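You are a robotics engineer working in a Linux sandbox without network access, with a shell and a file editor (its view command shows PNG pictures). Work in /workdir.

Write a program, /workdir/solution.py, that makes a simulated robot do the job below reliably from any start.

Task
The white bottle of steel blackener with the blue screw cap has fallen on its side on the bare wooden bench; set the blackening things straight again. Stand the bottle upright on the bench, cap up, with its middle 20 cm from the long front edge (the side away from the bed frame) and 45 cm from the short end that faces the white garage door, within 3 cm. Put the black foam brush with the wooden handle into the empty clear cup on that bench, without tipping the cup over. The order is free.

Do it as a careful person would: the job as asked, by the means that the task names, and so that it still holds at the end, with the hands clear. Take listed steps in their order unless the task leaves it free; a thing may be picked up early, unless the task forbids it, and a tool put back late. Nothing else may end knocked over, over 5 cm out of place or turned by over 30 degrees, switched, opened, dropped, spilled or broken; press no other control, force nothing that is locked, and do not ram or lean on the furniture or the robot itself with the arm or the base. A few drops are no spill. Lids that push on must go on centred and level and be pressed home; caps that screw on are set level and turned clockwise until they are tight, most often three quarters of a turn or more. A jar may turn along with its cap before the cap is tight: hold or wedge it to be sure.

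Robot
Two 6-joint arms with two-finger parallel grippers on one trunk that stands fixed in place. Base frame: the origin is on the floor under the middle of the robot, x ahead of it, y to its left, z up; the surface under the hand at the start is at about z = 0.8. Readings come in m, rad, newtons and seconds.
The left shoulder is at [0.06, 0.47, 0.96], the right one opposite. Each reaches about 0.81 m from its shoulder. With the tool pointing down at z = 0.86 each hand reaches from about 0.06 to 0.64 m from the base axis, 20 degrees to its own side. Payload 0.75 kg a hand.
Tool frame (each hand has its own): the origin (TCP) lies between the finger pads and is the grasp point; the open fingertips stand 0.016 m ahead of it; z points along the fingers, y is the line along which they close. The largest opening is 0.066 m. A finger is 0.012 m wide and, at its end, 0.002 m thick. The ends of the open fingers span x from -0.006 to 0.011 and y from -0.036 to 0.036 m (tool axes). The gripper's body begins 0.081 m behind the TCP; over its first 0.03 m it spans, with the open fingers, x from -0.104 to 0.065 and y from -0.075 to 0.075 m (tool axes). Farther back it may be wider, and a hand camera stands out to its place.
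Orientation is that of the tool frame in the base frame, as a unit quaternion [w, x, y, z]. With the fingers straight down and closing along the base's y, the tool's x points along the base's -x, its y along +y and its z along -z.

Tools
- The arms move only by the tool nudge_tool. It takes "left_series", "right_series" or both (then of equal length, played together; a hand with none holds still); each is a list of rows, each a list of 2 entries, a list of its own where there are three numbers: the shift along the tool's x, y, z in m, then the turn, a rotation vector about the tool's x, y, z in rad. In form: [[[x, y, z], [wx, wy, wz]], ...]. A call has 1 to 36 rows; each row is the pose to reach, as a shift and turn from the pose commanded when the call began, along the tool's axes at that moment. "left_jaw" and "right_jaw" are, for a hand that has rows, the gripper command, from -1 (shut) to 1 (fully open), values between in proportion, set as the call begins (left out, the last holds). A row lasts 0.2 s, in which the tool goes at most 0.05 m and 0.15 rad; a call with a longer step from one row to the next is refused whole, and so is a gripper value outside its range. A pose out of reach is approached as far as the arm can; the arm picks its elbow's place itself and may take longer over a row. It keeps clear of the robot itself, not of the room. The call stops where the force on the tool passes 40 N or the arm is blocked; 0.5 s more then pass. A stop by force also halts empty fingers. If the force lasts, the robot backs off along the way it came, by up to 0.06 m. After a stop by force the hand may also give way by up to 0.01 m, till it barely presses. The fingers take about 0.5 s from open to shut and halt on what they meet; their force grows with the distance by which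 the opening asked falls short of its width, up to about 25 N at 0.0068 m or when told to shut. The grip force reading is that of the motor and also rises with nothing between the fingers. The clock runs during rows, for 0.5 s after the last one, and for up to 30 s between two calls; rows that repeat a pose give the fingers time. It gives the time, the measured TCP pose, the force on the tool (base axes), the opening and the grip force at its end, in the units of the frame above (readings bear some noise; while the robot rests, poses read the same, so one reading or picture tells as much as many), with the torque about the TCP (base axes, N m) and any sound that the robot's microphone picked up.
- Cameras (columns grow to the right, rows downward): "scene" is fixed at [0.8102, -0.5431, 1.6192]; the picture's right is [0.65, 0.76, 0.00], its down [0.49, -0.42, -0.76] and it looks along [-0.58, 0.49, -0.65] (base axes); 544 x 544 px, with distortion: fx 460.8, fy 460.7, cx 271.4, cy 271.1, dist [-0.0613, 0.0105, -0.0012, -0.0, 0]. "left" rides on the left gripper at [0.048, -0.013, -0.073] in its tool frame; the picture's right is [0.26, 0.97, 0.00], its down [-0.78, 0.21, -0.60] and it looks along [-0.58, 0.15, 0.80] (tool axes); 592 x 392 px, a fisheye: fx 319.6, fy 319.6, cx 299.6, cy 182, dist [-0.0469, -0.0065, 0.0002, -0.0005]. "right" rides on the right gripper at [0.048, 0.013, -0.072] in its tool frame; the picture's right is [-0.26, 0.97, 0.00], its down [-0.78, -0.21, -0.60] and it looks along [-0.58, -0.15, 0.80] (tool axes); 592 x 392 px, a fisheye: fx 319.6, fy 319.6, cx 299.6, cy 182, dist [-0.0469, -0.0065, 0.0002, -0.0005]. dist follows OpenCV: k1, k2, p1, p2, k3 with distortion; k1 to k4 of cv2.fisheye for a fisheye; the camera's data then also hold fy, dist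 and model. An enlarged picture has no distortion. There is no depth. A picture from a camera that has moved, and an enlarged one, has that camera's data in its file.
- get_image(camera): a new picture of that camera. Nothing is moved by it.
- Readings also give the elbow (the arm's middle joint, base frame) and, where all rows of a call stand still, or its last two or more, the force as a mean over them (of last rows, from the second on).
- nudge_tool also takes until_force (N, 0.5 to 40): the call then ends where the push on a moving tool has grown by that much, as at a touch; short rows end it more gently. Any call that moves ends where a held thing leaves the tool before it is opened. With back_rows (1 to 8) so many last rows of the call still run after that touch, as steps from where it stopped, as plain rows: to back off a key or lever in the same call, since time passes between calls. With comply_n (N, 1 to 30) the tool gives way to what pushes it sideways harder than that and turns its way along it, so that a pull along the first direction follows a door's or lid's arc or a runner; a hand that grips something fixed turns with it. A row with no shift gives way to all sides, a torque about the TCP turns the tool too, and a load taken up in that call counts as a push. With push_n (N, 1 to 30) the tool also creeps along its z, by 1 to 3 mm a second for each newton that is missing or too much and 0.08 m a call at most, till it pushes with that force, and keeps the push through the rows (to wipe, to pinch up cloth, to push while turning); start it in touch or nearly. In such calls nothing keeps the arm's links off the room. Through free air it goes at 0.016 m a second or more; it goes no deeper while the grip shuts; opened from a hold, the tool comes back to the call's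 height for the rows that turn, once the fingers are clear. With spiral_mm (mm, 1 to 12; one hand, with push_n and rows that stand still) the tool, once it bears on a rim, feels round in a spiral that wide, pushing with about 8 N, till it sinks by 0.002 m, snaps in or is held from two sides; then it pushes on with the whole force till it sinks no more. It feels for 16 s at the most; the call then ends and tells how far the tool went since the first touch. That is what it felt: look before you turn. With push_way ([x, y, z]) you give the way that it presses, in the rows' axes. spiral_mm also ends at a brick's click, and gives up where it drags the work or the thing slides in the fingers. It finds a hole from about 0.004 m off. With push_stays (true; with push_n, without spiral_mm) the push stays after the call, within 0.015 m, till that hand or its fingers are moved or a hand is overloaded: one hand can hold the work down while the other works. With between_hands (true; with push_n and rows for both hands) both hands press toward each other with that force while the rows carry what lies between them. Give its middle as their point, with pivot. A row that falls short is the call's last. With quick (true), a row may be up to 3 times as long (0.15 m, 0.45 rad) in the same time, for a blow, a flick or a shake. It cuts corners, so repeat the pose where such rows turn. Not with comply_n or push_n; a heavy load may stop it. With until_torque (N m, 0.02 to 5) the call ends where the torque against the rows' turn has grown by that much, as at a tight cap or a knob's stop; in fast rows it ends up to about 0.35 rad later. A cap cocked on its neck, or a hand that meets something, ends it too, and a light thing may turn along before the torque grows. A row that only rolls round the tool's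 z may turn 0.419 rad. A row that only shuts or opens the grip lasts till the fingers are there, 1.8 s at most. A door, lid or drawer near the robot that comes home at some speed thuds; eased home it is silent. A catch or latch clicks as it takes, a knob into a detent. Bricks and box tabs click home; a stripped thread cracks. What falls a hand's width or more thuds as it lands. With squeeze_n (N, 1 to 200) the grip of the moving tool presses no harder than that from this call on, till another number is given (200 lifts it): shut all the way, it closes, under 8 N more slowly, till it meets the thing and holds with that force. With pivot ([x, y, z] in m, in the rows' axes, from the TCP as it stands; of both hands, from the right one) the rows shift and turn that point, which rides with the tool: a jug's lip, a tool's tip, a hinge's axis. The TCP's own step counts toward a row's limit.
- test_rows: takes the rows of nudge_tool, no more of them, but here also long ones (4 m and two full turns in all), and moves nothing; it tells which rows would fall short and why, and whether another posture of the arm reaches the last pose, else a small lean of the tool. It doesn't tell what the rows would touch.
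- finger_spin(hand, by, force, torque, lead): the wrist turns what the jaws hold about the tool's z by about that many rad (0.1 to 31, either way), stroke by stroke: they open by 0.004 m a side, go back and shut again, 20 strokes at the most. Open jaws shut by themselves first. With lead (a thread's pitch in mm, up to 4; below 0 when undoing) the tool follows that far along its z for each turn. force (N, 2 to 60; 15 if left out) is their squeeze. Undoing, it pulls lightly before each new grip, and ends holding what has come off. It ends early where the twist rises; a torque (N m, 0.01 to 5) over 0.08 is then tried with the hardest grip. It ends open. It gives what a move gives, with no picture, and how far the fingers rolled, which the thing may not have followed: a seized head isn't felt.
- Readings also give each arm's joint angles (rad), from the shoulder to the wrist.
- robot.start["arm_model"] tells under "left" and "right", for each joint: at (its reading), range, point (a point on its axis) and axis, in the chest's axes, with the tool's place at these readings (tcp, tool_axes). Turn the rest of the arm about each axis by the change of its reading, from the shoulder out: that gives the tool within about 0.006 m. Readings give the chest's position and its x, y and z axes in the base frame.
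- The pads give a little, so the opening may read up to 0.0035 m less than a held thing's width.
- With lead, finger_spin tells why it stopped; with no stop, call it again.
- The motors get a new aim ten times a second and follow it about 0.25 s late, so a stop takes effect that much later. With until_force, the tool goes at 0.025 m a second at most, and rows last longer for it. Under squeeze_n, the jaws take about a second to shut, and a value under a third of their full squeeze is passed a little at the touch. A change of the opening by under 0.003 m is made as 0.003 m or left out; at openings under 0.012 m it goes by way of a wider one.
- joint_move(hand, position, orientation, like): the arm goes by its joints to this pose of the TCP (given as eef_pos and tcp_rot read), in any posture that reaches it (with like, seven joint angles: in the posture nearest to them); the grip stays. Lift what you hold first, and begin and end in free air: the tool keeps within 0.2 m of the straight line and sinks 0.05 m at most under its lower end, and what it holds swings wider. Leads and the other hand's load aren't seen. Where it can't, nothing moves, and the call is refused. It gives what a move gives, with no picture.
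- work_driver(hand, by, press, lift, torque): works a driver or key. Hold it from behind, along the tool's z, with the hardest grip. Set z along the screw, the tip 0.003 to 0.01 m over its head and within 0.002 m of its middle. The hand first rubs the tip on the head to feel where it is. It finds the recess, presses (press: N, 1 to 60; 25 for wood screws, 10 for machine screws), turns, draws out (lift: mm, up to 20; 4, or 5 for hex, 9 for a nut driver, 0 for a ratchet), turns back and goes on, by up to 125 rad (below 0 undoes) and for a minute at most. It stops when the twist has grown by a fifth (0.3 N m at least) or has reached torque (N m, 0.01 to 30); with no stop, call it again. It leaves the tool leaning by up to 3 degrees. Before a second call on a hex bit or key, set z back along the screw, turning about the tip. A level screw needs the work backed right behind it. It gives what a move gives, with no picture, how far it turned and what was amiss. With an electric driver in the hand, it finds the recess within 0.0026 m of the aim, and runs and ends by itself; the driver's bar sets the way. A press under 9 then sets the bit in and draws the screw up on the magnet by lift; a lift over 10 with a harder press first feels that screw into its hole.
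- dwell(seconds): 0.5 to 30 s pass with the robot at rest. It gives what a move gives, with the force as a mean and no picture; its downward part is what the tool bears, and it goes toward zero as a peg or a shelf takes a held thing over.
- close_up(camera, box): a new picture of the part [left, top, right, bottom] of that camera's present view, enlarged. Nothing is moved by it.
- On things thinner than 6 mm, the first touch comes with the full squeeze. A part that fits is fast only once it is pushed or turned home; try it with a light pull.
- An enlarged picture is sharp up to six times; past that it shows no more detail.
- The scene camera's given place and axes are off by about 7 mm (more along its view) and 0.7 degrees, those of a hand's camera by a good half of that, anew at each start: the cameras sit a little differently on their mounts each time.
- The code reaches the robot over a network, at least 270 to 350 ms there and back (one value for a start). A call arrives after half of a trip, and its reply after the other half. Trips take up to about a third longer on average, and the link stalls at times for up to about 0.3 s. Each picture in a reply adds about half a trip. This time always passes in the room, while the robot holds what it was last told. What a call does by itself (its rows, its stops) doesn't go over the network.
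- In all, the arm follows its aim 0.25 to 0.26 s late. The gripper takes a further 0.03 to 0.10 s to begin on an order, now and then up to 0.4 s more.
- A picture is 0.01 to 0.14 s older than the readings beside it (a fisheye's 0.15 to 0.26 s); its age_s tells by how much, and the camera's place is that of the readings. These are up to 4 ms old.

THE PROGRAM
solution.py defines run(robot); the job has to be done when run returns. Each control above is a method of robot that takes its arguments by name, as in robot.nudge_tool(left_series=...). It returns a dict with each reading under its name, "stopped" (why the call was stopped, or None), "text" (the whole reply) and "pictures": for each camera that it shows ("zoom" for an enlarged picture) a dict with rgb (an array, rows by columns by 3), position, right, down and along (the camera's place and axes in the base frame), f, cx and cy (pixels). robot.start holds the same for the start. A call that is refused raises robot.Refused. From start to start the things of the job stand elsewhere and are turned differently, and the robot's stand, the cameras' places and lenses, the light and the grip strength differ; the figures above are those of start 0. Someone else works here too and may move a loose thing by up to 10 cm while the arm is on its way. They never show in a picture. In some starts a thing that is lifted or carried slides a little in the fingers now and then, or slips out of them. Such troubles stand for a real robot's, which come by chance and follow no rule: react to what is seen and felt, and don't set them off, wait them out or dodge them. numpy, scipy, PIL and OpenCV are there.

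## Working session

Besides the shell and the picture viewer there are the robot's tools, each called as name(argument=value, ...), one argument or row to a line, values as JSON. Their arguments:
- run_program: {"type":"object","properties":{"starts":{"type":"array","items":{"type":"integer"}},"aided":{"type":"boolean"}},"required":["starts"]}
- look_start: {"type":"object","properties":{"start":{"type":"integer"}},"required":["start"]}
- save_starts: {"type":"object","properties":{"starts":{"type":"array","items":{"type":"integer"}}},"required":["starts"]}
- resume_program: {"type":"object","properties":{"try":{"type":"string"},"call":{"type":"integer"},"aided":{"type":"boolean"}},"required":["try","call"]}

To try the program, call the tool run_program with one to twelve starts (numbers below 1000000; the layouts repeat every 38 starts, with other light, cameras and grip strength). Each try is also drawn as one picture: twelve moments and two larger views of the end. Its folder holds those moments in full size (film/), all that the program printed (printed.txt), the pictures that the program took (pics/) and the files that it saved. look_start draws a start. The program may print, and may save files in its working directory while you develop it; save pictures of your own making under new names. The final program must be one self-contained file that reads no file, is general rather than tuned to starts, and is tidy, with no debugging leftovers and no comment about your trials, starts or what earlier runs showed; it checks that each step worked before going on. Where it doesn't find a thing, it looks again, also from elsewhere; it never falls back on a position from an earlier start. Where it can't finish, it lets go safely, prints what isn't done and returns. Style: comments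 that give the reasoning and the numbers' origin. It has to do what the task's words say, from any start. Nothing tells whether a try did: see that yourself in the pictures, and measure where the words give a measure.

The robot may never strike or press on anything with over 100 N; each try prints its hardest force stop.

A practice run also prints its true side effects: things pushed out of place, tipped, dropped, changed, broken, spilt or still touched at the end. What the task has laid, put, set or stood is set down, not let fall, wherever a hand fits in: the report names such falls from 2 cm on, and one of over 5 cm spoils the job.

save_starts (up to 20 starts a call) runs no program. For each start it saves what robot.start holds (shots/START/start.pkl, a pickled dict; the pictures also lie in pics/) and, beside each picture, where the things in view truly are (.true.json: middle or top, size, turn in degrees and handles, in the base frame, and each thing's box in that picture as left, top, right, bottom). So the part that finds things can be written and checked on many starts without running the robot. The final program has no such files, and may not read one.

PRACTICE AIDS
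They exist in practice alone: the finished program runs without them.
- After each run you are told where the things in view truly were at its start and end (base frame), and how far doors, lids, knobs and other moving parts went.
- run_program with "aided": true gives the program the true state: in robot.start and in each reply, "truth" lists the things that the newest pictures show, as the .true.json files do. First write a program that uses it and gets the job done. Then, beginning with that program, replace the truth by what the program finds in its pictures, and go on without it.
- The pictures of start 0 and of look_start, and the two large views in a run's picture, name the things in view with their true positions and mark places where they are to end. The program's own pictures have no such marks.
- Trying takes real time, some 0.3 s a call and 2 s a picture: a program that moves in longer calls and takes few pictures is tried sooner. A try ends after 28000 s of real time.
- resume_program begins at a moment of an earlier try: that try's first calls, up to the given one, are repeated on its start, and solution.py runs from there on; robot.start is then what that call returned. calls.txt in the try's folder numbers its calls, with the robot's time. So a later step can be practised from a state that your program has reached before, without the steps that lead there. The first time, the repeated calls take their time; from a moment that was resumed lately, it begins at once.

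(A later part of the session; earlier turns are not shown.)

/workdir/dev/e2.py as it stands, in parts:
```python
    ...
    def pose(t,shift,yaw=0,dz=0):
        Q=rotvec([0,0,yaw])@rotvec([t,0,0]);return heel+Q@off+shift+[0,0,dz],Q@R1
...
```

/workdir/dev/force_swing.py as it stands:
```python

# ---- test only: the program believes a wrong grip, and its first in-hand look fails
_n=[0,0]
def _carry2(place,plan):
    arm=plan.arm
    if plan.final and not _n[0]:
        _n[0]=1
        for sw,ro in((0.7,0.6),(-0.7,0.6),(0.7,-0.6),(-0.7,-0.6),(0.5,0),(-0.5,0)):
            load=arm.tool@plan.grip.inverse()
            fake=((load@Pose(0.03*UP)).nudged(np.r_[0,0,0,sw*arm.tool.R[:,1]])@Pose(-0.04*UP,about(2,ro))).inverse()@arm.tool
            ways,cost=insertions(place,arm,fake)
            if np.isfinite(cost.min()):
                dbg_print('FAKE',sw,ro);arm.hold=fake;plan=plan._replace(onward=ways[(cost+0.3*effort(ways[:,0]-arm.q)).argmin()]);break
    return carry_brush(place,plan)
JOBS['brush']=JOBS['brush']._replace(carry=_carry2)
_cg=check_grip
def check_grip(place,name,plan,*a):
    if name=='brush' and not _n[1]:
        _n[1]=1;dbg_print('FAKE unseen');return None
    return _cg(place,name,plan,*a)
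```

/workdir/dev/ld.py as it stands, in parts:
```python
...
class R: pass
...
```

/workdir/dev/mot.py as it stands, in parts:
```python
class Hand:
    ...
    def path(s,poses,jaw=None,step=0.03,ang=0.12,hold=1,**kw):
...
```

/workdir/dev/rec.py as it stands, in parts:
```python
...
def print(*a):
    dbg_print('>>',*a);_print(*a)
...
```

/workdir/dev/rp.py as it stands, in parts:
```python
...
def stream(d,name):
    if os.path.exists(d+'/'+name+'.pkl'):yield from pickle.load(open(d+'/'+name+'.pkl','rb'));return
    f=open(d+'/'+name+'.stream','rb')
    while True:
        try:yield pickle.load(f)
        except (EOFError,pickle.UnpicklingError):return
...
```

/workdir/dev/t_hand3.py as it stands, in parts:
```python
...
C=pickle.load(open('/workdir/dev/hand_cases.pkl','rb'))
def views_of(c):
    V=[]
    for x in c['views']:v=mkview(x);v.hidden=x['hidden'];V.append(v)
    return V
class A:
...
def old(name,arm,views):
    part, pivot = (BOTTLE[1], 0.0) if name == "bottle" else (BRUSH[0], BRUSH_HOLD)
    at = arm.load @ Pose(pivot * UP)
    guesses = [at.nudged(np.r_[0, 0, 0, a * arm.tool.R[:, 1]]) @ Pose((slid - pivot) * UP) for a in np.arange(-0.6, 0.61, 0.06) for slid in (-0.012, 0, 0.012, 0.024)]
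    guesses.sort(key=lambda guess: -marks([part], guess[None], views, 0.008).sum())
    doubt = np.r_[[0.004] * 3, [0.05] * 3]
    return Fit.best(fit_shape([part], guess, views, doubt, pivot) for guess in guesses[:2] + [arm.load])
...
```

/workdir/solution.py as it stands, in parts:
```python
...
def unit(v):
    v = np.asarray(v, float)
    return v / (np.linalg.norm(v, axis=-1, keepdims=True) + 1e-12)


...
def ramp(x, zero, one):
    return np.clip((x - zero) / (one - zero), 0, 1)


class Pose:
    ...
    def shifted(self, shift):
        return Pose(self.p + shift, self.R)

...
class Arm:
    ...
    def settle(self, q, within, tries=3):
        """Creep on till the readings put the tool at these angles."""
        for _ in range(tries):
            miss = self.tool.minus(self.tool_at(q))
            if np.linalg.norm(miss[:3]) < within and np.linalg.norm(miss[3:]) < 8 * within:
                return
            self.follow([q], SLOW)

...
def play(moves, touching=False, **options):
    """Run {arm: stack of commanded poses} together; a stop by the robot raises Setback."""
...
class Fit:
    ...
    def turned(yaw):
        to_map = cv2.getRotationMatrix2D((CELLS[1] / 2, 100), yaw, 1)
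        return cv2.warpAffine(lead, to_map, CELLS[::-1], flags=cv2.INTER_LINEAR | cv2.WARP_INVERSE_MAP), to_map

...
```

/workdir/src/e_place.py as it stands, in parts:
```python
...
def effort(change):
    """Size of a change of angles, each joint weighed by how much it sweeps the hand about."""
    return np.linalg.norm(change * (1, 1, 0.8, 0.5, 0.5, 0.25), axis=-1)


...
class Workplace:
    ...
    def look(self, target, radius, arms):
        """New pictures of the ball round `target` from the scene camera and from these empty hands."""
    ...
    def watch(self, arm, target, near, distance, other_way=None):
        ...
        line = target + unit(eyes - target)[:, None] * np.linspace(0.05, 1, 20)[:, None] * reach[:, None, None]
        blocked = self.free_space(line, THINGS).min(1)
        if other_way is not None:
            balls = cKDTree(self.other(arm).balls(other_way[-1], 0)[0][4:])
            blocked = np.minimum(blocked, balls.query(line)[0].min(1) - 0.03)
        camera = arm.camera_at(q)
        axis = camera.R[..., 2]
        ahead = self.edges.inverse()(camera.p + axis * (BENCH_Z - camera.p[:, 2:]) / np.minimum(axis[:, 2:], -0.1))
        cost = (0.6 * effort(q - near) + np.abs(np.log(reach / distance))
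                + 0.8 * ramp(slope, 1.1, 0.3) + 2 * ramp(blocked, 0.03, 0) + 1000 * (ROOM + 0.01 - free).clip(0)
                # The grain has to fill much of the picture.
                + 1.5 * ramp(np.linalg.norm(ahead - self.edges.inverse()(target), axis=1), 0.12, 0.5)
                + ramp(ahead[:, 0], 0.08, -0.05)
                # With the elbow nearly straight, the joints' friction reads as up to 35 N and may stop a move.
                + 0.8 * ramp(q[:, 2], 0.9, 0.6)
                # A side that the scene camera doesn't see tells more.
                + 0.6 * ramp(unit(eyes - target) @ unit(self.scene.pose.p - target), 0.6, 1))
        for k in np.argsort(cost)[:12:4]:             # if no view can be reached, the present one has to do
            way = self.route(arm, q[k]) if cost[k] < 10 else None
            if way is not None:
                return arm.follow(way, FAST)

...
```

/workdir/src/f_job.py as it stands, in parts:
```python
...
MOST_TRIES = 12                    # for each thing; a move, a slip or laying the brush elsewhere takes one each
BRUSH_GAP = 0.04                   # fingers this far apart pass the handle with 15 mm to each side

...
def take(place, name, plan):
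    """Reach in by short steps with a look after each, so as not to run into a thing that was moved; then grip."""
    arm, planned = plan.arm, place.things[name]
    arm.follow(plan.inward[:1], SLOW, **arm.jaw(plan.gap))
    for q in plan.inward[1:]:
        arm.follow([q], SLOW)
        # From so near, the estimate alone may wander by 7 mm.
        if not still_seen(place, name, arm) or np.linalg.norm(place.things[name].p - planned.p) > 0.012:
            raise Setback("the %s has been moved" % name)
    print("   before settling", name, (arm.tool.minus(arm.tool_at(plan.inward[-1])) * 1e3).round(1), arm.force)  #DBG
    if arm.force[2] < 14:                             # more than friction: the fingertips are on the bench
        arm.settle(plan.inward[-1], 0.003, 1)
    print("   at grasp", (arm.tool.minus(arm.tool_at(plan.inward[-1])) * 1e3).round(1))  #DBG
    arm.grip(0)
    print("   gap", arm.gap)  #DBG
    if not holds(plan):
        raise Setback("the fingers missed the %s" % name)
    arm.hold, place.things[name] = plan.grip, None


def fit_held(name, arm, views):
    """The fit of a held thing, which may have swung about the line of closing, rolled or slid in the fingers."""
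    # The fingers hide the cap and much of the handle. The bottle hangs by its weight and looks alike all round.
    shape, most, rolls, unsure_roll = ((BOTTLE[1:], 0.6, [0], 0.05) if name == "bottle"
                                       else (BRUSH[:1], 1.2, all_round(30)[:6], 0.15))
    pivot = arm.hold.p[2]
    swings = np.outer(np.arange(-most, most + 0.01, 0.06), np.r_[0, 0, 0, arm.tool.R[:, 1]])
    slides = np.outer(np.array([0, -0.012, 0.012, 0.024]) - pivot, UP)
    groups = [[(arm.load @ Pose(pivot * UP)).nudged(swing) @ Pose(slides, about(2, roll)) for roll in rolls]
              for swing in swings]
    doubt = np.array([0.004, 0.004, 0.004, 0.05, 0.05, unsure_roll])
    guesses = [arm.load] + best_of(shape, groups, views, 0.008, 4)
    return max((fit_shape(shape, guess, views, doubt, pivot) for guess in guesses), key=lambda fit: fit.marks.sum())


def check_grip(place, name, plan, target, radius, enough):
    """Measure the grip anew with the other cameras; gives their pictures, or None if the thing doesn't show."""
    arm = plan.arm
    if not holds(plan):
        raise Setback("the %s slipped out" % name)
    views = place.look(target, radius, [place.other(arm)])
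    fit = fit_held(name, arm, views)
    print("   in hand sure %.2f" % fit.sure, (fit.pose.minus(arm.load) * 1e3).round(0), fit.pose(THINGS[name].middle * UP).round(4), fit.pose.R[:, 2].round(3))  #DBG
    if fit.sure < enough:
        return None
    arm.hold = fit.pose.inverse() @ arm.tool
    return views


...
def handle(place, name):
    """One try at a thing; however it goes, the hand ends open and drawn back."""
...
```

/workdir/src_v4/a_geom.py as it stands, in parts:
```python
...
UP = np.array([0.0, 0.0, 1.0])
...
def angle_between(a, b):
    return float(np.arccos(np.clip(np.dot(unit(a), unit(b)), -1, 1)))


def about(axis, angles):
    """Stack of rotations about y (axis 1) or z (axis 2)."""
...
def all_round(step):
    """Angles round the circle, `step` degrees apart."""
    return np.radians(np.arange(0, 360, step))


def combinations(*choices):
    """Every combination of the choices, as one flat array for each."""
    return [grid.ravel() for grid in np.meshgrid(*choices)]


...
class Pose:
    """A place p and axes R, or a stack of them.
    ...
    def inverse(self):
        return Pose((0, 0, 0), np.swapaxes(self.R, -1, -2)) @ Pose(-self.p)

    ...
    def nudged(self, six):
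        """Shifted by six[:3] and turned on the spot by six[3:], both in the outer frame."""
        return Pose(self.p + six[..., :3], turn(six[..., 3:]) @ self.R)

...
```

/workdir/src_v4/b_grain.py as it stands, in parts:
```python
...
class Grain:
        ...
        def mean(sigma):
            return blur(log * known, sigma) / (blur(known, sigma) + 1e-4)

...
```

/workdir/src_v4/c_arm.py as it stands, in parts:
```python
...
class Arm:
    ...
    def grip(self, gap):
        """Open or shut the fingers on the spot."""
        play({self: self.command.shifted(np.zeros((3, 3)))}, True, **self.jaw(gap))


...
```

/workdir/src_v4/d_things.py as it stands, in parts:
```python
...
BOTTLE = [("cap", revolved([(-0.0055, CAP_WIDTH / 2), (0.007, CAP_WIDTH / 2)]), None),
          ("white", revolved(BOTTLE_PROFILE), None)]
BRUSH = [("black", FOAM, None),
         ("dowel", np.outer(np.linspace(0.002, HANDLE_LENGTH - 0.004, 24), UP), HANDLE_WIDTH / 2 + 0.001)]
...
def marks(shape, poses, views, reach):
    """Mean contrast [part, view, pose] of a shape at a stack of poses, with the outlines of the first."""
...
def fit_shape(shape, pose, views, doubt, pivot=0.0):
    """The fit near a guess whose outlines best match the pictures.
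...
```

View /workdir/dev/o.png

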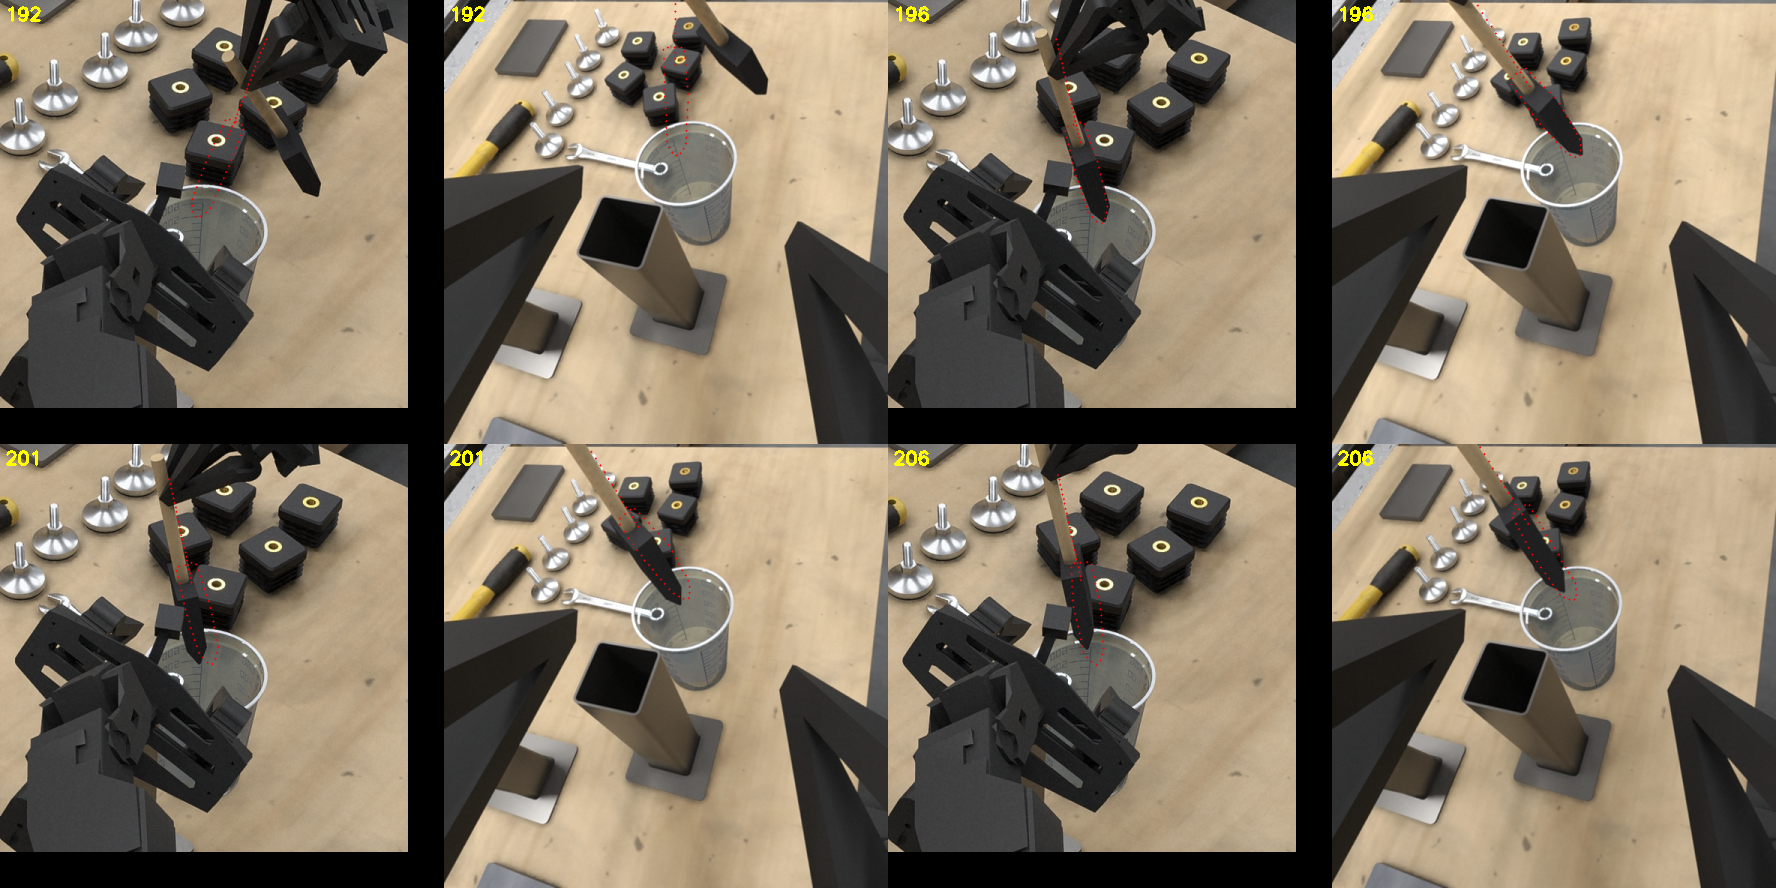

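```bash
cd /workdir && cat > dev/mk_hand.py <<'EOF'
exec(open('/workdir/dev/rp.py').read())
import re
cases=[]
for f in sorted(glob.glob('/workdir/runs/*/views.stream')):
    d=os.path.dirname(f);T=open(d+'/dbg.txt').read().split('\n');grip=None;prev=None
    def truth(label,n):
        out=None
        for l in T:
            m=re.match(r'\[(\d+)\]\s+TRUE '+label+r' \[(.*?)\]',l)
            if m and int(m[1])<=n:out=np.array(eval(m[2]))
        return out
    for n,th,vs in stream(d,'views'):
        if 'load' not in th:grip=None;continue
        name='brush' if th['brush'] is None and th['bottle'] is not None else 'bottle' if th['bottle'] is None and th['brush'] is not None else None
        if not name:continue
        load=Pose(*th['load']);side=min(('left','right'),key=lambda s:np.linalg.norm(th[s][0]-load.p))
        if grip is None:grip=load.inverse()@Pose(*th[side])
        t=truth('foam brush' if name=='brush' else 'blackener bottle',n);cup=truth('mixing cup',n)
        off=None if t is None or cup is None or not th['cup'] else (th['cup'][0]-cup)*(1,1,0)
        cases.append(dict(d=d,n=n,name=name,load=th['load'],tool=th[side],views=vs,grip=(grip.p,grip.R),truth=None if off is None else t+off))
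pickle.dump(cases,open('/workdir/dev/hand_cases.pkl','wb'))
print([(sum(c['name']==n for c in cases),sum(c['name']==n and c['truth'] is not None for c in cases)) for n in('brush','bottle')])
EOF
python dev/mk_hand.py
python - <<'EOF'
f='/workdir/src/f_job.py';s=open(f).read()
a=s.index('def fit_held');b=s.index('def check_grip')
new='''def fit_held(name, plan, views):
    """The fit of a held thing, which may have swung about the line of closing, rolled or slid in the fingers.

    It always sets out from the planned grip, or else its errors would add up from look to look.
    """
    # The fingers hide the cap and much of the handle. The bottle hangs by its weight and looks alike all round.
    shape, most, rolls, slides, unsure_roll = ((BOTTLE[1:], 0.6, [0], [0], 0.05) if name == "bottle" else
                                               (BRUSH[:1], 1.2, all_round(30)[:6], [0, -0.012, 0.012, 0.024], 0.15))
    tool, pivot = plan.arm.tool, plan.grip.p[2]
    gripped = tool @ plan.grip.inverse() @ Pose(pivot * UP)
    swing, roll = combinations(np.arange(-most, most + 0.01, 0.06), rolls)
    guesses = ((gripped.nudged(np.outer(swing, np.r_[0, 0, 0, tool.R[:, 1]])) @ Pose((0, 0, 0), about(2, roll)))[:, None]
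               @ Pose(np.outer(slides - pivot, UP)))
    scores = np.array([marks(shape, alike, views, 0.008).sum((0, 1)) for alike in guesses])
    doubt = np.array([0.004, 0.004, 0.004, 0.05, 0.05, unsure_roll])
    fits = [fit_shape(shape, guesses[k, j], views, doubt, pivot)
            for j in range(len(slides)) for k in np.argsort(-scores[:, j])[:3]]
    # Cameras on one side cannot tell depth, so a slide has to prove itself: by 0.1 for each centimetre.
    return max(fits, key=lambda fit: fit.marks.sum() - 10 * np.linalg.norm(fit.pose(pivot * UP) - gripped.p))


'''
s=s[:a]+new+s[b:]
s=s.replace("fit = fit_held(name, arm, views)","fit = fit_held(name, plan, views)")
open(f,'w').write(s)
EOF
cat > dev/t_hand5.py <<'EOF'
__name__='x';exec(open('/workdir/dev/t_hand3.py').read())
PL=namedtuple('PL','arm grip')
def job5(k):
    c=C[k];V=views_of(c);name=c['name'];tool=Pose(*c['tool']);load=Pose(*c['load']);grip=Pose(*c['grip'])
    mid=(0.0875 if name=='brush' else 0.079)*UP
    o=old(name,A(tool,load),V);t=time.process_time();f=fit_held(name,PL(A(tool,load),grip),V);t=time.process_time()-t
    ang=np.degrees(angle_between(V[0].pose.p-load(mid),V[-1].pose.p-load(mid)))
    nom=tool@grip.inverse()
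    e=[1e3*(p(mid)-c['truth']) for p in(nom,o.pose,f.pose)]
    return '%s %d ang %3.0f old %.2f new %.2f t %.1f  nominal %s old %s new %s'%(c['d'][14:],c['n'],ang,o.sure,f.sure,t,*[x.round(0).astype(int) for x in e]),e,ang
c=pickle.load(open('/workdir/dev/c7001.pkl','rb'));tool,load=Pose(*c['tool']),Pose(*c['load'])
f=fit_held('brush',PL(A(tool,load),load.inverse()@tool),views_of(c));print('7001',f.sure,f.marks,f.pose(0.0875*UP),f.pose.R[:,2])
for name in sys.argv[1:]:
    E=[];G=[]
    for k,c in enumerate(C):
        if c['name']==name and c['truth'] is not None:
            s,e,ang=job5(k);E.append(e);G.append(ang)
            if max(np.linalg.norm(e[1]),np.linalg.norm(e[2]))>8:print(s,flush=True)
    E=np.linalg.norm(np.array(E),axis=2);G=np.array(G);print(name,len(E),'nominal/old/new: median',np.median(E,0).round(1),'p90',np.percentile(E,90,axis=0).round(1),'max',E.max(0).round(1))
    print(' angles',np.percentile(G,[0,10,25,50,75,100]).round(0),'err by angle',[(lo,((G>=lo)&(G<hi)).sum(),E[(G>=lo)&(G<hi),2].mean().round(1)) for lo,hi in((0,15),(15,30),(30,50),(50,180)) if ((G>=lo)&(G<hi)).any()])
EOF
export OMP_NUM_THREADS=1 OPENBLAS_NUM_THREADS=1; timeout 500 python dev/t_hand5.py brush bottle
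```

```text
[(58, 58), (84, 84)]
7001 0.7964462041854858 [[0.765 0.344 0.817]] [ 0.592 -0.213  1.035] [ 0.595 -0.054 -0.802]
015_start7 141 ang  97 old 0.56 new 0.58 t 0.5  nominal [ 1 -8  6] old [4 6 3] new [7 4 7]
016_start18 132 ang  80 old 0.61 new 0.65 t 0.5  nominal [ 1  0 -1] old [ 4  1 -2] new [ -1   0 -10]
036_start20 95 ang  63 old 0.37 new 0.70 t 0.5  nominal [-2 39  4] old [ 3  8 -5] new [ 2  0 -2]
036_start3 198 ang 104 old 0.55 new 0.92 t 0.5  nominal [ 30 -14   6] old [ -2  -7 -15] new [ -1  -5 -10]
036_start31 156 ang  46 old 0.36 new 0.64 t 0.5  nominal [20 29  8] old [-7 -1  4] new [-1  4  5]
036_start7001 192 ang  10 old 0.30 new 0.63 t 0.5  nominal [18 26  4] old [ 23  22 -11] new [-2 -4 -3]
036_start7001 196 ang   7 old 0.62 new 0.61 t 0.5  nominal [20 23 11] old [  2 -11 -19] new [ 0 -3 -5]
036_start7001 201 ang   7 old 0.62 new 0.52 t 0.5  nominal [21 18 15] old [  1 -16 -37] new [-10   0  11]
036_start7001 206 ang   8 old 0.69 new 0.53 t 0.5  nominal [24 15 13] old [  5 -13 -31] new [-9  0  7]
036_start7006 166 ang  96 old 0.43 new 0.75 t 0.5  nominal [ 31 -16   4] old [ -6  -1 -10] new [0 3 1]
brush 58 nominal/old/new: median [5.7 2.8 2.5] p90 [35.5 10.2  6.1] max [39.1 39.8 15. ]
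 angles [  7.  29.  54.  80.  94. 109.] err by angle [(0, np.int64(4), np.float64(9.4)), (15, np.int64(2), np.float64(3.9)), (30, np.int64(4), np.float64(2.6)), (50, np.int64(48), np.float64(2.8))]
015_start17 53 ang  62 old 0.37 new 0.37 t 0.1  nominal [-2 -3  1] old [-1 -1 16] new [-1 -2  4]
015_start17 63 ang  62 old 0.37 new 0.37 t 0.1  nominal [-3 -2  1] old [ 0 -1 17] new [-1 -2  4]
015_start7 54 ang  46 old 0.42 new 0.43 t 0.1  nominal [ -5 -17   2] old [-5 -3  8] new [-4 -1  4]
015_start7 58 ang  46 old 0.40 new 0.45 t 0.1  nominal [ -5 -17   2] old [-4 -2 13] new [-4 -1  2]
016_start22 55 ang  61 old 0.66 new 0.65 t 0.1  nominal [ -5 -25   9] old [ 4  1 11] new [3 1 9]
016_start22 59 ang  61 old 0.63 new 0.63 t 0.1  nominal [ -5 -25   9] old [ 5  2 13] new [ 5  1 11]
018_start14 49 ang  43 old 0.55 new 0.54 t 0.1  nominal [ 5 -4  0] old [6 0 6] new [6 1 6]
018_start14 53 ang  42 old 0.56 new 0.55 t 0.1  nominal [ 5 -4  0] old [7 1 5] new [7 1 5]
018_start15 80 ang  70 old 0.41 new 0.40 t 0.1  nominal [-9 -2 -2] old [-7  1  6] new [-7  1  6]
018_start27 50 ang  77 old 0.52 new 0.53 t 0.1  nominal [-2 -6 -2] old [ 1 -2  8] new [ 1 -2  2]
018_start31 56 ang  88 old 0.52 new 0.49 t 0.1  nominal [-7 -9 -1] old [ 0  2 10] new [-2 -1  3]
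018_start31 60 ang  88 old 0.51 new 0.48 t 0.1  nominal [-6 -9  0] old [0 1 9] new [-2 -1  3]
018_start32 49 ang  63 old 0.54 new 0.52 t 0.1  nominal [ -5 -11  -1] old [ 4  0 12] new [4 2 3]
019_start33 49 ang  57 old 0.30 new 0.28 t 0.1  nominal [ 9 -5  0] old [12  2 12] new [13  2  4]
019_start33 54 ang  58 old 0.31 new 0.31 t 0.1  nominal [ 9 -5  0] old [13  2  3] new [13  2  3]
019_start33 58 ang  59 old 0.39 new 0.38 t 0.1  nominal [10 -5  1] old [12  2  5] new [13  2  1]
019_start35 49 ang  75 old 0.56 new 0.56 t 0.1  nominal [  1 -13   0] old [ 4  0 13] new [0 0 0]
019_start35 55 ang  75 old 0.57 new 0.60 t 0.1  nominal [  1 -12   1] old [ 5  1 17] new [2 0 4]
019_start37 56 ang  88 old 0.56 new 0.51 t 0.1  nominal [-1 -3  2] old [ 0 -5  3] new [-2 -7  5]
019_start37 60 ang  88 old 0.49 new 0.49 t 0.1  nominal [-1 -2  1] old [ 0 -3  4] new [-3 -7  5]
023_start3125 50 ang  70 old 0.46 new 0.45 t 0.1  nominal [ 0 -1  1] old [ 1  3 12] new [1 2 8]
036_start31 55 ang  89 old 0.49 new 0.53 t 0.1  nominal [-4 -4 -1] old [-2 -1 12] new [-3 -2  7]
036_start31 60 ang  89 old 0.50 new 0.54 t 0.1  nominal [-3 -3 -1] old [ 0  2 13] new [-3 -1  3]
036_start7006 111 ang  52 old 0.47 new 0.47 t 0.1  nominal [  2 -21  -1] old [ 7 -2 16] new [6 0 4]
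bottle 84 nominal/old/new: median [8.  5.9 4.6] p90 [20.1 13.2  8.5] max [27.9 18.2 13.3]
 angles [42. 52. 59. 65. 78. 94.] err by angle [(30, np.int64(6), np.float64(6.4)), (50, np.int64(78), np.float64(5.1))]
```

```bash
cd /workdir && cat > dev/t_gf.py <<'EOF'
exec(open('/workdir/dev/rp.py').read())
import re
rows=[]
for f in sorted(glob.glob('/workdir/runs/*/log.stream')):
    d=os.path.dirname(f)
    if int(d.split('/')[-1][:3])<16:continue
    T=open(d+'/dbg.txt').read().split('\n');ns=[(int(l.split(']')[0][1:]),i) for i,l in enumerate(T) if 'before settling brush' in l]
    if not ns:continue
    L=[(n,k,{x:y for x,y in r.items() if x!='pictures'}) for n,k,r in stream(d,'log')]
    for n,i in ns:
        side=[k for k in L[n-2][1] if k.endswith('series')][0][:-7]
        F=lambda j:np.array(L[j][2][side+'_contact_force'])
        g=next(j for j in range(n+1,n+4) if side+'_jaw' in L[j][1])
        fix=[l for l in T[i-4:i] if ' fix ' in l][-1];m=re.search(r'array\(\[(.*?)\]',fix)
        print(d[14:],n,side[0],'prev',F(n-5).round(0),'arrive',F(n-2).round(0),'settled' if g>n+1 else '       ',F(g-1).round(0),'gripped',F(g).round(0),'|%2.0f|'%np.linalg.norm(F(g)),'miss z',re.findall(r'-?\d+\.\d*',T[i].split('settling')[1])[2],'fix',m and np.array(eval(m[1]))[2:5],'STOP' if L[g][2]['stopped'] else '')
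EOF
timeout 500 python dev/t_gf.py
```

```text
Traceback (most recent call last):
  File "/workdir/dev/t_gf.py", line 15, in <module>
    print(d[14:],n,side[0],'prev',F(n-5).round(0),'arrive',F(n-2).round(0),'settled' if g>n+1 else '       ',F(g-1).round(0),'gripped',F(g).round(0),'|%2.0f|'%np.linalg.norm(F(g)),'miss z',re.findall(r'-?\d+\.\d*',T[i].split('settling')[1])[2],'fix',m and np.array(eval(m[1]))[2:5],'STOP' if L[g][2]['stopped'] else '')
                                                                                                             ~^^^^^
  File "/workdir/dev/t_gf.py", line 12, in <lambda>
    F=lambda j:np.array(L[j][2][side+'_contact_force'])
                        ~~~~~~~^^^^^^^^^^^^^^^^^^^^^^^
KeyError: 'right_contact_force'
```

```bash
cd /workdir && python - <<'EOF'
s=open('dev/t_gf.py').read()
s=s.replace("side=[k for k in L[n-2][1] if k.endswith('series')][0][:-7]","M=[j for j in range(n+1) if L[j][0]=='nudge_tool'];side=[k for k in L[M[-1]][1] if k.endswith('series')][0][:-7]").replace("F(n-5)","F(M[-2])").replace("F(n-2)","F(M[-1])").replace("F(g-1).round(0)","F(g-1 if g>n+1 else M[-1]).round(0)")
open('dev/t_gf.py','w').write(s)
EOF
timeout 500 python dev/t_gf.py
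```

```text
016_start18 88 r prev [-14. -12.   3.] arrive [-18. -15.   6.]         [-18. -15.   6.] gripped [-12.  -9.   5.] |15| miss z 2.1 fix [-0.6 -9.6  2.7] 
016_start18 125 r prev [ 6. -0.  6.] arrive [-5.  0.  6.]         [-5.  0.  6.] gripped [-4. -1.  6.] | 7| miss z -0.6 fix [-0.7 -2.7  1. ] 
016_start19 85 r prev [-10.  -8.   3.] arrive [-13. -12.   9.] settled [ 9. -2. 14.] gripped [-2. -4. 11.] |12| miss z 1.7 fix [ -3.3 -19.9   3.6] 
016_start20 112 r prev [-7. -8.  4.] arrive [-17. -15.   6.]         [-17. -15.   6.] gripped [-7. -8.  6.] |13| miss z 1.8 fix [-0.7 -2.7  1.6] 
016_start20 146 r prev [ 9. 10.  3.] arrive [4. 5. 5.] settled [4. 5. 9.] gripped [-6. -5.  7.] |10| miss z 6.5 fix [-1.2 -4.5 -6.7] 
016_start21 90 r prev [2. 4. 5.] arrive [ 1.  6. 12.]         [ 1.  6. 12.] gripped [-2.  2. 11.] |11| miss z 2.4 fix [ 1.6  4.1 16.5] 
016_start22 99 r prev [3. 6. 6.] arrive [-11. -15.   5.]         [-11. -15.   5.] gripped [2. 4. 8.] | 9| miss z 0.7 fix [-1.8 -6.8  0.1] 
016_start24 87 r prev [2. 1. 6.] arrive [ 0. -3. 11.]         [ 0. -3. 11.] gripped [-2. -4. 10.] |11| miss z 1.2 fix [0.8 0.1 0.7] 
017_start23 89 r prev [14. 24. -4.] arrive [3. 7. 4.] settled [-1. -1.  3.] gripped [-2. -4.  4.] | 6| miss z 6.7 fix [ 0.4 -6.1  3.8] 
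017_start25 90 r prev [-9. -5.  6.] arrive [-12.  -8.   7.]         [-12.  -8.   7.] gripped [-9. -4.  6.] |11| miss z 0.1 fix [ -2.8  21.7 -11. ] 
017_start26 110 r prev [1. 2. 6.] arrive [-2. -1.  6.]         [-2. -1.  6.] gripped [3. 4. 8.] | 9| miss z 0.4 fix [-0.4 -1.8 -1.5] 
017_start26 146 r prev [2. 2. 5.] arrive [4. 5. 8.]         [4. 5. 8.] gripped [-0.  1.  8.] | 8| miss z 1. fix [ 0.6  0.7 -1.9] 
017_start28 125 r prev [1. 2. 6.] arrive [2. 2. 6.]         [2. 2. 6.] gripped [-2. -3.  6.] | 7| miss z 0.5 fix [-0.7  1.  -0.8] 
017_start29 87 r prev [-11. -14.   1.] arrive [-11. -14.   6.]         [-11. -14.   6.] gripped [-11. -13.   3.] |17| miss z 1.4 fix None 
017_start29 121 r prev [2. 3. 6.] arrive [1. 3. 9.]         [1. 3. 9.] gripped [ 2.  5. 11.] |12| miss z 1.7 fix [-0.9  0.6 -7.1] 
018_start14 110 r prev [-5. -7.  4.] arrive [-12. -18.  11.] settled [-19. -24.  13.] gripped [-5. -8. 12.] |15| miss z 3.8 fix [-0.2  0.8  0. ] 
018_start15 119 r prev [4. 1. 6.] arrive [-18. -13.  14.]         [-18. -13.  14.] gripped [-10.  -8.   9.] |15| miss z 2.6 fix [-0.4  2.9  4. ] 
018_start27 90 r prev [3. 4. 6.] arrive [3. 4. 9.]         [3. 4. 9.] gripped [0. 2. 9.] |10| miss z 0.7 fix [-1.   0.9 -2.9] 
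018_start27 126 r prev [13. 19. -1.] arrive [4. 5. 6.]         [4. 5. 6.] gripped [-7. -7.  7.] |12| miss z 2.7 fix [-3.6 -5.6  1.1] 
018_start30 93 r prev [ 0. -1.  5.] arrive [-10. -10.   8.]         [-10. -10.   8.] gripped [-9. -6.  6.] |12| miss z 2. fix [-2.5  7.  -4.5] 
018_start31 95 r prev [2. 3. 5.] arrive [3. 1. 6.]         [3. 1. 6.] gripped [3. 3. 8.] | 9| miss z 0.6 fix [-1.1 -0.2  7.7] 
018_start32 115 r prev [2. 0. 6.] arrive [-2.  1. 12.]         [-2.  1. 12.] gripped [-3. -2. 12.] |13| miss z 1.7 fix [  0.3 -14.4   5.9] 
019_start0 188 r prev [ 2. -0.  6.] arrive [-11. -10.   9.]         [-11. -10.   9.] gripped [-5. -5.  6.] | 9| miss z 1.4 fix [ 1.9  2.3 16.6] 
019_start33 93 r prev [2. 3. 7.] arrive [ 6.  5. 14.]         [ 6.  5. 14.] gripped [-1. -2. 11.] |11| miss z 1.7 fix [-0.5  1.6  2.4] 
019_start34 88 r prev [2. 3. 6.] arrive [1. 2. 6.]         [1. 2. 6.] gripped [3. 4. 8.] | 9| miss z 1.2 fix [-0.6 -2.9 -3.4] 
019_start34 123 r prev [ 3. -2.  5.] arrive [ 4. -3.  9.]         [ 4. -3.  9.] gripped [ 5. -3. 10.] |11| miss z 0.8 fix [ 0.2 -2.2 -2.9] 
019_start35 90 r prev [0. 2. 6.] arrive [1. 2. 5.]         [1. 2. 5.] gripped [2. 4. 7.] | 8| miss z 0.7 fix [-0.2  1.3  6. ] 
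019_start36 93 l prev [1. 0. 5.] arrive [-0.  2.  6.]         [-0.  2.  6.] gripped [ 7. -2.  8.] |11| miss z -0.4 fix None 
019_start36 128 l prev [-9.  6.  5.] arrive [-10.   7.   4.]         [-10.   7.   4.] gripped [-9.  7.  3.] |12| miss z 1.9 fix [ 5.5 16.4  3.3] 
019_start37 95 r prev [ 0. -1.  5.] arrive [2. 1. 6.]         [2. 1. 6.] gripped [2. 0. 9.] | 9| miss z -0.5 fix [-1.4  3.9 -6.8] 
023_start1033 119 r prev [-10.  -6.   5.] arrive [-1. -3. 10.]         [-1. -3. 10.] gripped [-7. -5. 10.] |13| miss z 2.7 fix [0.  0.5 2.1] 
023_start1033 154 r prev [2. 2. 6.] arrive [3. 6. 8.]         [3. 6. 8.] gripped [-3. -2.  8.] | 9| miss z 2.1 fix [ 3.5 12.4 -0.1] 
023_start3125 84 r prev [1. 1. 6.] arrive [-14. -13.  11.]         [-14. -13.  11.] gripped [-9. -8.  9.] |15| miss z 1.4 fix [  5.8 -12.1  28. ] 
023_start3125 117 r prev [ 4. -0.  6.] arrive [ 3. -3. 12.]         [ 3. -3. 12.] gripped [-3. -3. 12.] |13| miss z 2.2 fix [-0.3  2.5 -6. ] 
024_start18 44 r prev [5. 6. 5.] arrive [0. 3. 6.] settled [ 2. -0. -2.] gripped [ 2.  0. -4.] | 4| miss z 0.9 fix [-0.2  2.   0.7] 
024_start18 75 r prev [-12. -13.   4.] arrive [-11. -11.   5.] settled [ 7.  9. -3.] gripped [ 5.  6. -3.] | 8| miss z -0. fix [-1.1  0.9 -5.6] 
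024_start18 106 r prev [3. 5. 6.] arrive [2. 5. 9.] settled [12. 16. -2.] gripped [10. 13. -3.] |17| miss z 0.7 fix [-0.   5.  -2.7] 
024_start18 137 r prev [3. 5. 7.] arrive [-8. -8.  5.] settled [11. 13. -2.] gripped [ 9. 12. -0.] |15| miss z -1.5 fix [-0.5 -2.  -3.5] 
024_start18 174 r prev [-12. -12.   4.] arrive [-12. -12.   5.] settled [ 8.  9. -4.] gripped [ 8.  8. -4.] |12| miss z -0.5 fix [-1.9  7.3 -8.6] 
024_start18 205 r prev [2. 4. 6.] arrive [5. 5. 5.] settled [10. 12. -1.] gripped [ 9. 11. -0.] |14| miss z 0.7 fix [-0.6 -4.1  0. ] 
024_start18 237 r prev [-16. -17.   2.] arrive [4. 6. 4.] settled [12. 15. -1.] gripped [10. 13. -2.] |16| miss z 0.3 fix [  1.5   8.9 -22.2] 
024_start18 270 r prev [4. 5. 7.] arrive [2. 3. 5.] settled [10. 10. -1.] gripped [ 8. 10. -1.] |13| miss z -0.5 fix [  0.8   8.6 -19.1] 
024_start18 306 r prev [0. 3. 5.] arrive [0. 1. 5.] settled [14. 17. -3.] gripped [12. 14. -2.] |19| miss z -0.3 fix [-1.   1.9 -3.5] 
024_start4 43 r prev [3. 1. 5.] arrive [3. 1. 6.] settled [10. 12. 12.] gripped [ 9. 10. 13.] |19| miss z 1.2 fix [  2.4 -10.   -3.4] 
024_start4 73 r prev [2. 2. 7.] arrive [2. 1. 5.] settled [ 8. 10. 12.] gripped [ 8.  9. 11.] |16| miss z -0. fix [-0.5 -2.9  2.9] 
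024_start4 103 r prev [3. 1. 6.] arrive [2. 0. 6.] settled [13.  8. 11.] gripped [12.  8. 11.] |19| miss z 0.2 fix [  1.  -30.7  -3.2] 
024_start4 133 r prev [ 2. -1.  7.] arrive [-12.  -4.  10.]         [-12.  -4.  10.] gripped [-12.  -3.   6.] |13| miss z 0.8 fix None 
024_start4 173 r prev [2. 2. 5.] arrive [ 6.  1. 10.]         [ 6.  1. 10.] gripped [-1.  1.  9.] | 9| miss z 0.6 fix [ 0.1 -8.7 -1.7] 
025_start11 43 l prev [-6. 12.  3.] arrive [-9. 17.  7.]         [-9. 17.  7.] gripped [-2.  3.  6.] | 7| miss z 1.7 fix [-2.3 -7.  -1.2] 
025_start11 105 l prev [-9. 11.  5.] arrive [-9. 13.  9.] settled [11. -3. 17.] gripped [12. -5. 14.] |19| miss z 6.2 fix [ 3.6  4.9 -5.7] 
025_start11 140 l prev [-7. 10.  5.] arrive [-8. 12.  9.]         [-8. 12.  9.] gripped [-6.  9.  8.] |14| miss z 2. fix [ 6.8 27.7 11.9] 
025_start11 179 r prev [-11. -12.   4.] arrive [-11. -14.   6.]         [-11. -14.   6.] gripped [-6. -8.  5.] |11| miss z 0.3 fix [-0.7  1.9 -1.5] 
025_start18 45 r prev [-12. -10.   3.] arrive [-14. -13.   3.] settled [-0.  2.  6.] gripped [5. 5. 8.] |11| miss z 3.1 fix [-0.   4.2 -4.6] 
025_start18 79 r prev [-11.  -8.   3.] arrive [-14.  -9.  12.] settled [-20. -14.  18.] gripped [-11.  -6.  12.] |17| miss z 4.7 fix [ 1.1 -6.3  2.8] 
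025_start18 115 r prev [ 4. -1.  6.] arrive [11. -8. 19.]         [11. -8. 19.] gripped [ 3. -4. 12.] |13| miss z 6.4 fix None 
025_start18 155 r prev [18. 19. -4.] arrive [16. 20. -4.]         [16. 20. -4.] gripped [4. 4. 0.] | 6| miss z 1.9 fix [0.1 2.  1. ] 
025_start18 195 r prev [4. 0. 6.] arrive [ 7. -0. 12.]         [ 7. -0. 12.] gripped [-1. -1. 11.] |11| miss z 0.9 fix [-0.5  2.3 -4.6] 
025_start18 233 r prev [-5. -2.  3.] arrive [-10.  -4.   4.]         [-10.  -4.   4.] gripped [-12.  -5.   2.] |13| miss z 1. fix [-1.   3.6 -3. ] 
025_start4 43 r prev [2. 0. 7.] arrive [2. 1. 6.]         [2. 1. 6.] gripped [-4. -3.  5.] | 7| miss z 0.4 fix [  4.4 -63.2 -52. ] 
025_start4 75 r prev [ 4. -2.  8.] arrive [ 5. -2. 16.]         [ 5. -2. 16.] gripped [ 3. -2. 15.] |15| miss z 9.3 fix None 
025_start4 110 r prev [1. 2. 6.] arrive [-28.  -4.  22.]         [-28.  -4.  22.] gripped [ 3. -1. -2.] | 4| miss z 6.2 fix [ 0.5 -1.7 -3.4] STOP
025_start4 140 r prev [ 2. -2.  6.] arrive [ 2. -4. 10.]         [ 2. -4. 10.] gripped [-3. -3.  9.] |10| miss z 2.2 fix [ 0.9 -0.8 -3.2] 
025_start4 179 r prev [2. 1. 6.] arrive [ 5.  4. 14.]         [ 5.  4. 14.] gripped [ 2.  2. 11.] |11| miss z 2.2 fix [ -2.5 -13.3 -12.4] 
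026_start11 43 r prev [1. 2. 5.] arrive [-7. -5. 12.] settled [-12. -16.  10.] gripped [ -7. -11.   7.] |15| miss z 3.2 fix [-0.8  1.4 -2.2] 
026_start11 80 r prev [ 2. -0.  6.] arrive [ 1. -4. 10.]         [ 1. -4. 10.] gripped [ 5. -2.  9.] |10| miss z 1.3 fix [-1.1  2.5 -3.5] 
026_start11 114 r prev [1. 3. 7.] arrive [-16. -13.  16.]         [-16. -13.  16.] gripped [-8. -5.  8.] |12| miss z 3.7 fix [-0.4  1.3 -5.8] 
026_start11 149 r prev [2. 0. 6.] arrive [ 8.  1. 13.] settled [ 9.  1. 16.] gripped [ 6.  1. 11.] |12| miss z 2.7 fix [  1.1  -5.1 -27.3] 
026_start11 189 r prev [ 2. -1.  7.] arrive [ 3. -2. 14.]         [ 3. -2. 14.] gripped [-2. -2. 11.] |11| miss z 1.2 fix [-1.2  3.4 -7.3] 
026_start12 43 r prev [3. 2. 6.] arrive [10.  3. 13.] settled [ 7. -0. 14.] gripped [ 6. -1. 11.] |13| miss z 3.4 fix [ 0.3 -1.3  4.1] 
026_start12 78 r prev [ 1. -1.  6.] arrive [-4. -2. 13.]         [-4. -2. 13.] gripped [-0. -2.  8.] | 8| miss z 2.6 fix [ -0.5   2.6 -10.9] 
026_start12 121 r prev [4. 0. 6.] arrive [13.  3. 14.]         [13.  3. 14.] gripped [ 2.  2. 11.] |12| miss z 3.5 fix [ 0.1  5.6 -0.6] 
026_start12 156 r prev [-12.   1.   4.] arrive [-18.  -1.  15.]         [-18.  -1.  15.] gripped [-12.   1.   7.] |14| miss z 4. fix [1.1 8.  4. ] 
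026_start12 196 r prev [3. 2. 6.] arrive [ 2.  3. 15.]         [ 2.  3. 15.] gripped [-2.  1. 14.] |14| miss z 2.8 fix [-0.6 -4.1  1.6] 
026_start36 45 r prev [-17. -20.   4.] arrive [-21. -24.   4.]         [-21. -24.   4.] gripped [9. 9. 5.] |14| miss z 0. fix [-0.5  1.2 -5.8] 
026_start36 79 r prev [-0.  1.  6.] arrive [-13.  -5.   5.]         [-13.  -5.   5.] gripped [-6. -3.  3.] | 7| miss z -0.2 fix [-0.1  2.4 -0.6] 
026_start36 114 r prev [27.  5. -4.] arrive [12.  3.  2.] settled [ 0. -1.  2.] gripped [1. 1. 1.] | 2| miss z 3.2 fix [-1.  -2.9 -0.8] 
026_start36 150 r prev [-14.  -4.   3.] arrive [-13.  -4.   3.]         [-13.  -4.   3.] gripped [-9. -3.  4.] |10| miss z 0.4 fix [-0.3 -3.5 -5.9] 
026_start36 193 r prev [4. 2. 5.] arrive [4. 2. 6.]         [4. 2. 6.] gripped [-1. -0.  5.] | 6| miss z 0.5 fix [-0.6  1.9  0.2] 
026_start4 43 r prev [ 2. -1.  6.] arrive [-9. -6. 10.] settled [-2. -3. 11.] gripped [-2. -0. 10.] |10| miss z 4.6 fix [  2.5 -29.8   5.4] 
026_start4 78 r prev [-5. -1.  4.] arrive [-13.  -4.  10.]         [-13.  -4.  10.] gripped [-7. -2.  4.] | 8| miss z 2.3 fix [-0.5 -0.6 -4.3] 
026_start4 102 r prev [2. 0. 6.] arrive [10. -2. 14.]         [10. -2. 14.] gripped [14. -1. 13.] |19| miss z 2.7 fix [ 1.3 -0.2 10.5] 
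026_start4 130 r prev [-11.   2.   4.] arrive [-20.   4.  16.]         [-20.   4.  16.] gripped [-9.  2.  5.] |11| miss z 3.1 fix [ 0.   4.4 -3.1] 
026_start4 163 r prev [-0.  2.  6.] arrive [2. 2. 9.]         [2. 2. 9.] gripped [-3.  2. 10.] |10| miss z 1.5 fix [ -0.  -11.2  -9.5] 
036_start20 87 r prev [3. 3. 6.] arrive [5. 3. 5.]         [5. 3. 5.] gripped [ 2. -1.  8.] | 8| miss z -0.1 fix [ -0.8 -10.7   4.2] 
036_start3 156 r prev [4. 2. 5.] arrive [ 0. -1. 10.]         [ 0. -1. 10.] gripped [-3. -6.  9.] |12| miss z 0.8 fix [-0.5  2.3 -6.4] 
036_start3 190 r prev [-3. -4.  4.] arrive [-1. -4. 10.]         [-1. -4. 10.] gripped [-4. -5.  9.] |11| miss z 1. fix [-2.2  7.  -5.7] 
036_start31 113 r prev [-10.  -9.   3.] arrive [-13. -12.   8.]         [-13. -12.   8.] gripped [-6. -6.  7.] |11| miss z 2.5 fix [-1.1 -8.3 -3. ] 
036_start31 148 r prev [1. 4. 5.] arrive [ 9. 12. 14.]         [ 9. 12. 14.] gripped [ 0.  4. 12.] |13| miss z 2.2 fix [-1.3 -1.2  6.7] 
036_start7001 135 r prev [2. 1. 7.] arrive [-13. -12.  12.] settled [-15. -18.  16.] gripped [ 1.  0. -4.] | 4| miss z 2. fix [ 2.9 -3.9 26.4] STOP
036_start7001 184 r prev [-12.  -6.   5.] arrive [-16. -11.  10.]         [-16. -11.  10.] gripped [-10.  -4.   7.] |13| miss z 2.1 fix None 
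036_start7006 158 r prev [3. 2. 6.] arrive [3. 2. 9.]         [3. 2. 9.] gripped [-3. -5.  8.] |10| miss z 1.1 fix [ 0.8 -4.2 -0.4] 
```

```bash
cd /workdir && python - <<'EOF'
def sub(f,old,new):
    s=open(f).read();assert s.count(old)==1,(f,old,s.count(old));open(f,'w').write(s.replace(old,new))
f='/workdir/src/f_job.py'
sub(f,'''    if arm.force[2] < 14:                             # more than friction: the fingertips are on the bench
        arm.settle(plan.inward[-1], 0.003, 1)
''','''    if arm.force[2] < ON_BENCH:
        arm.settle(plan.inward[-1], 0.003, 1)
    if arm.force[2] > ON_BENCH:                       # ease off by about 7 N, so that the fingers don't scrape
        play({arm: arm.command.shifted([0.003 * UP])}, touching=True)
''')
sub(f,'''BRUSH_GAP = 0.04 ''','''ON_BENCH = 14                      # N upward; more than the joints' friction, so the fingertips are on the bench
BRUSH_GAP = 0.04 ''')
sub(f,'''    guesses = ((gripped.nudged(np.outer(swing, np.r_[0, 0, 0, tool.R[:, 1]])) @ Pose((0, 0, 0), about(2, roll)))[:, None]
               @ Pose(np.outer(slides - pivot, UP)))
''','''    turned = gripped.nudged(np.outer(swing, np.r_[0, 0, 0, tool.R[:, 1]])) @ Pose((0, 0, 0), about(2, roll))
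    guesses = turned[:, None] @ Pose(np.outer(slides - pivot, UP))
''')
g='/workdir/src/e_place.py'
sub(g,'''                # A side that the scene camera doesn't see tells more.
                + 0.6 * ramp(unit(eyes - target) @ unit(self.scene.pose.p - target), 0.6, 1))
''','''                # A side that the scene camera doesn't see tells more; within 15 degrees of it, depth is lost.
                + 0.6 * ramp(alike, 0.6, 1) + ramp(alike, 0.87, 0.97))
''')
sub(g,'''        cost = (0.6 * effort(q - near)''','''        alike = unit(eyes - target) @ unit(self.scene.pose.p - target)
        cost = (0.6 * effort(q - near)''')
h='/workdir/dev/force_swing.py'
sub(h,"plan=plan._replace(onward=","plan=plan._replace(grip=fake,onward=")
EOF
sh dev/final.sh; awk 'length>120' solution.py; sh dev/build.sh; cat dev/force_swing.py >> solution.py; python -c "compile(open('solution.py').read(),'s','exec')"
```

```text
(no output)
```

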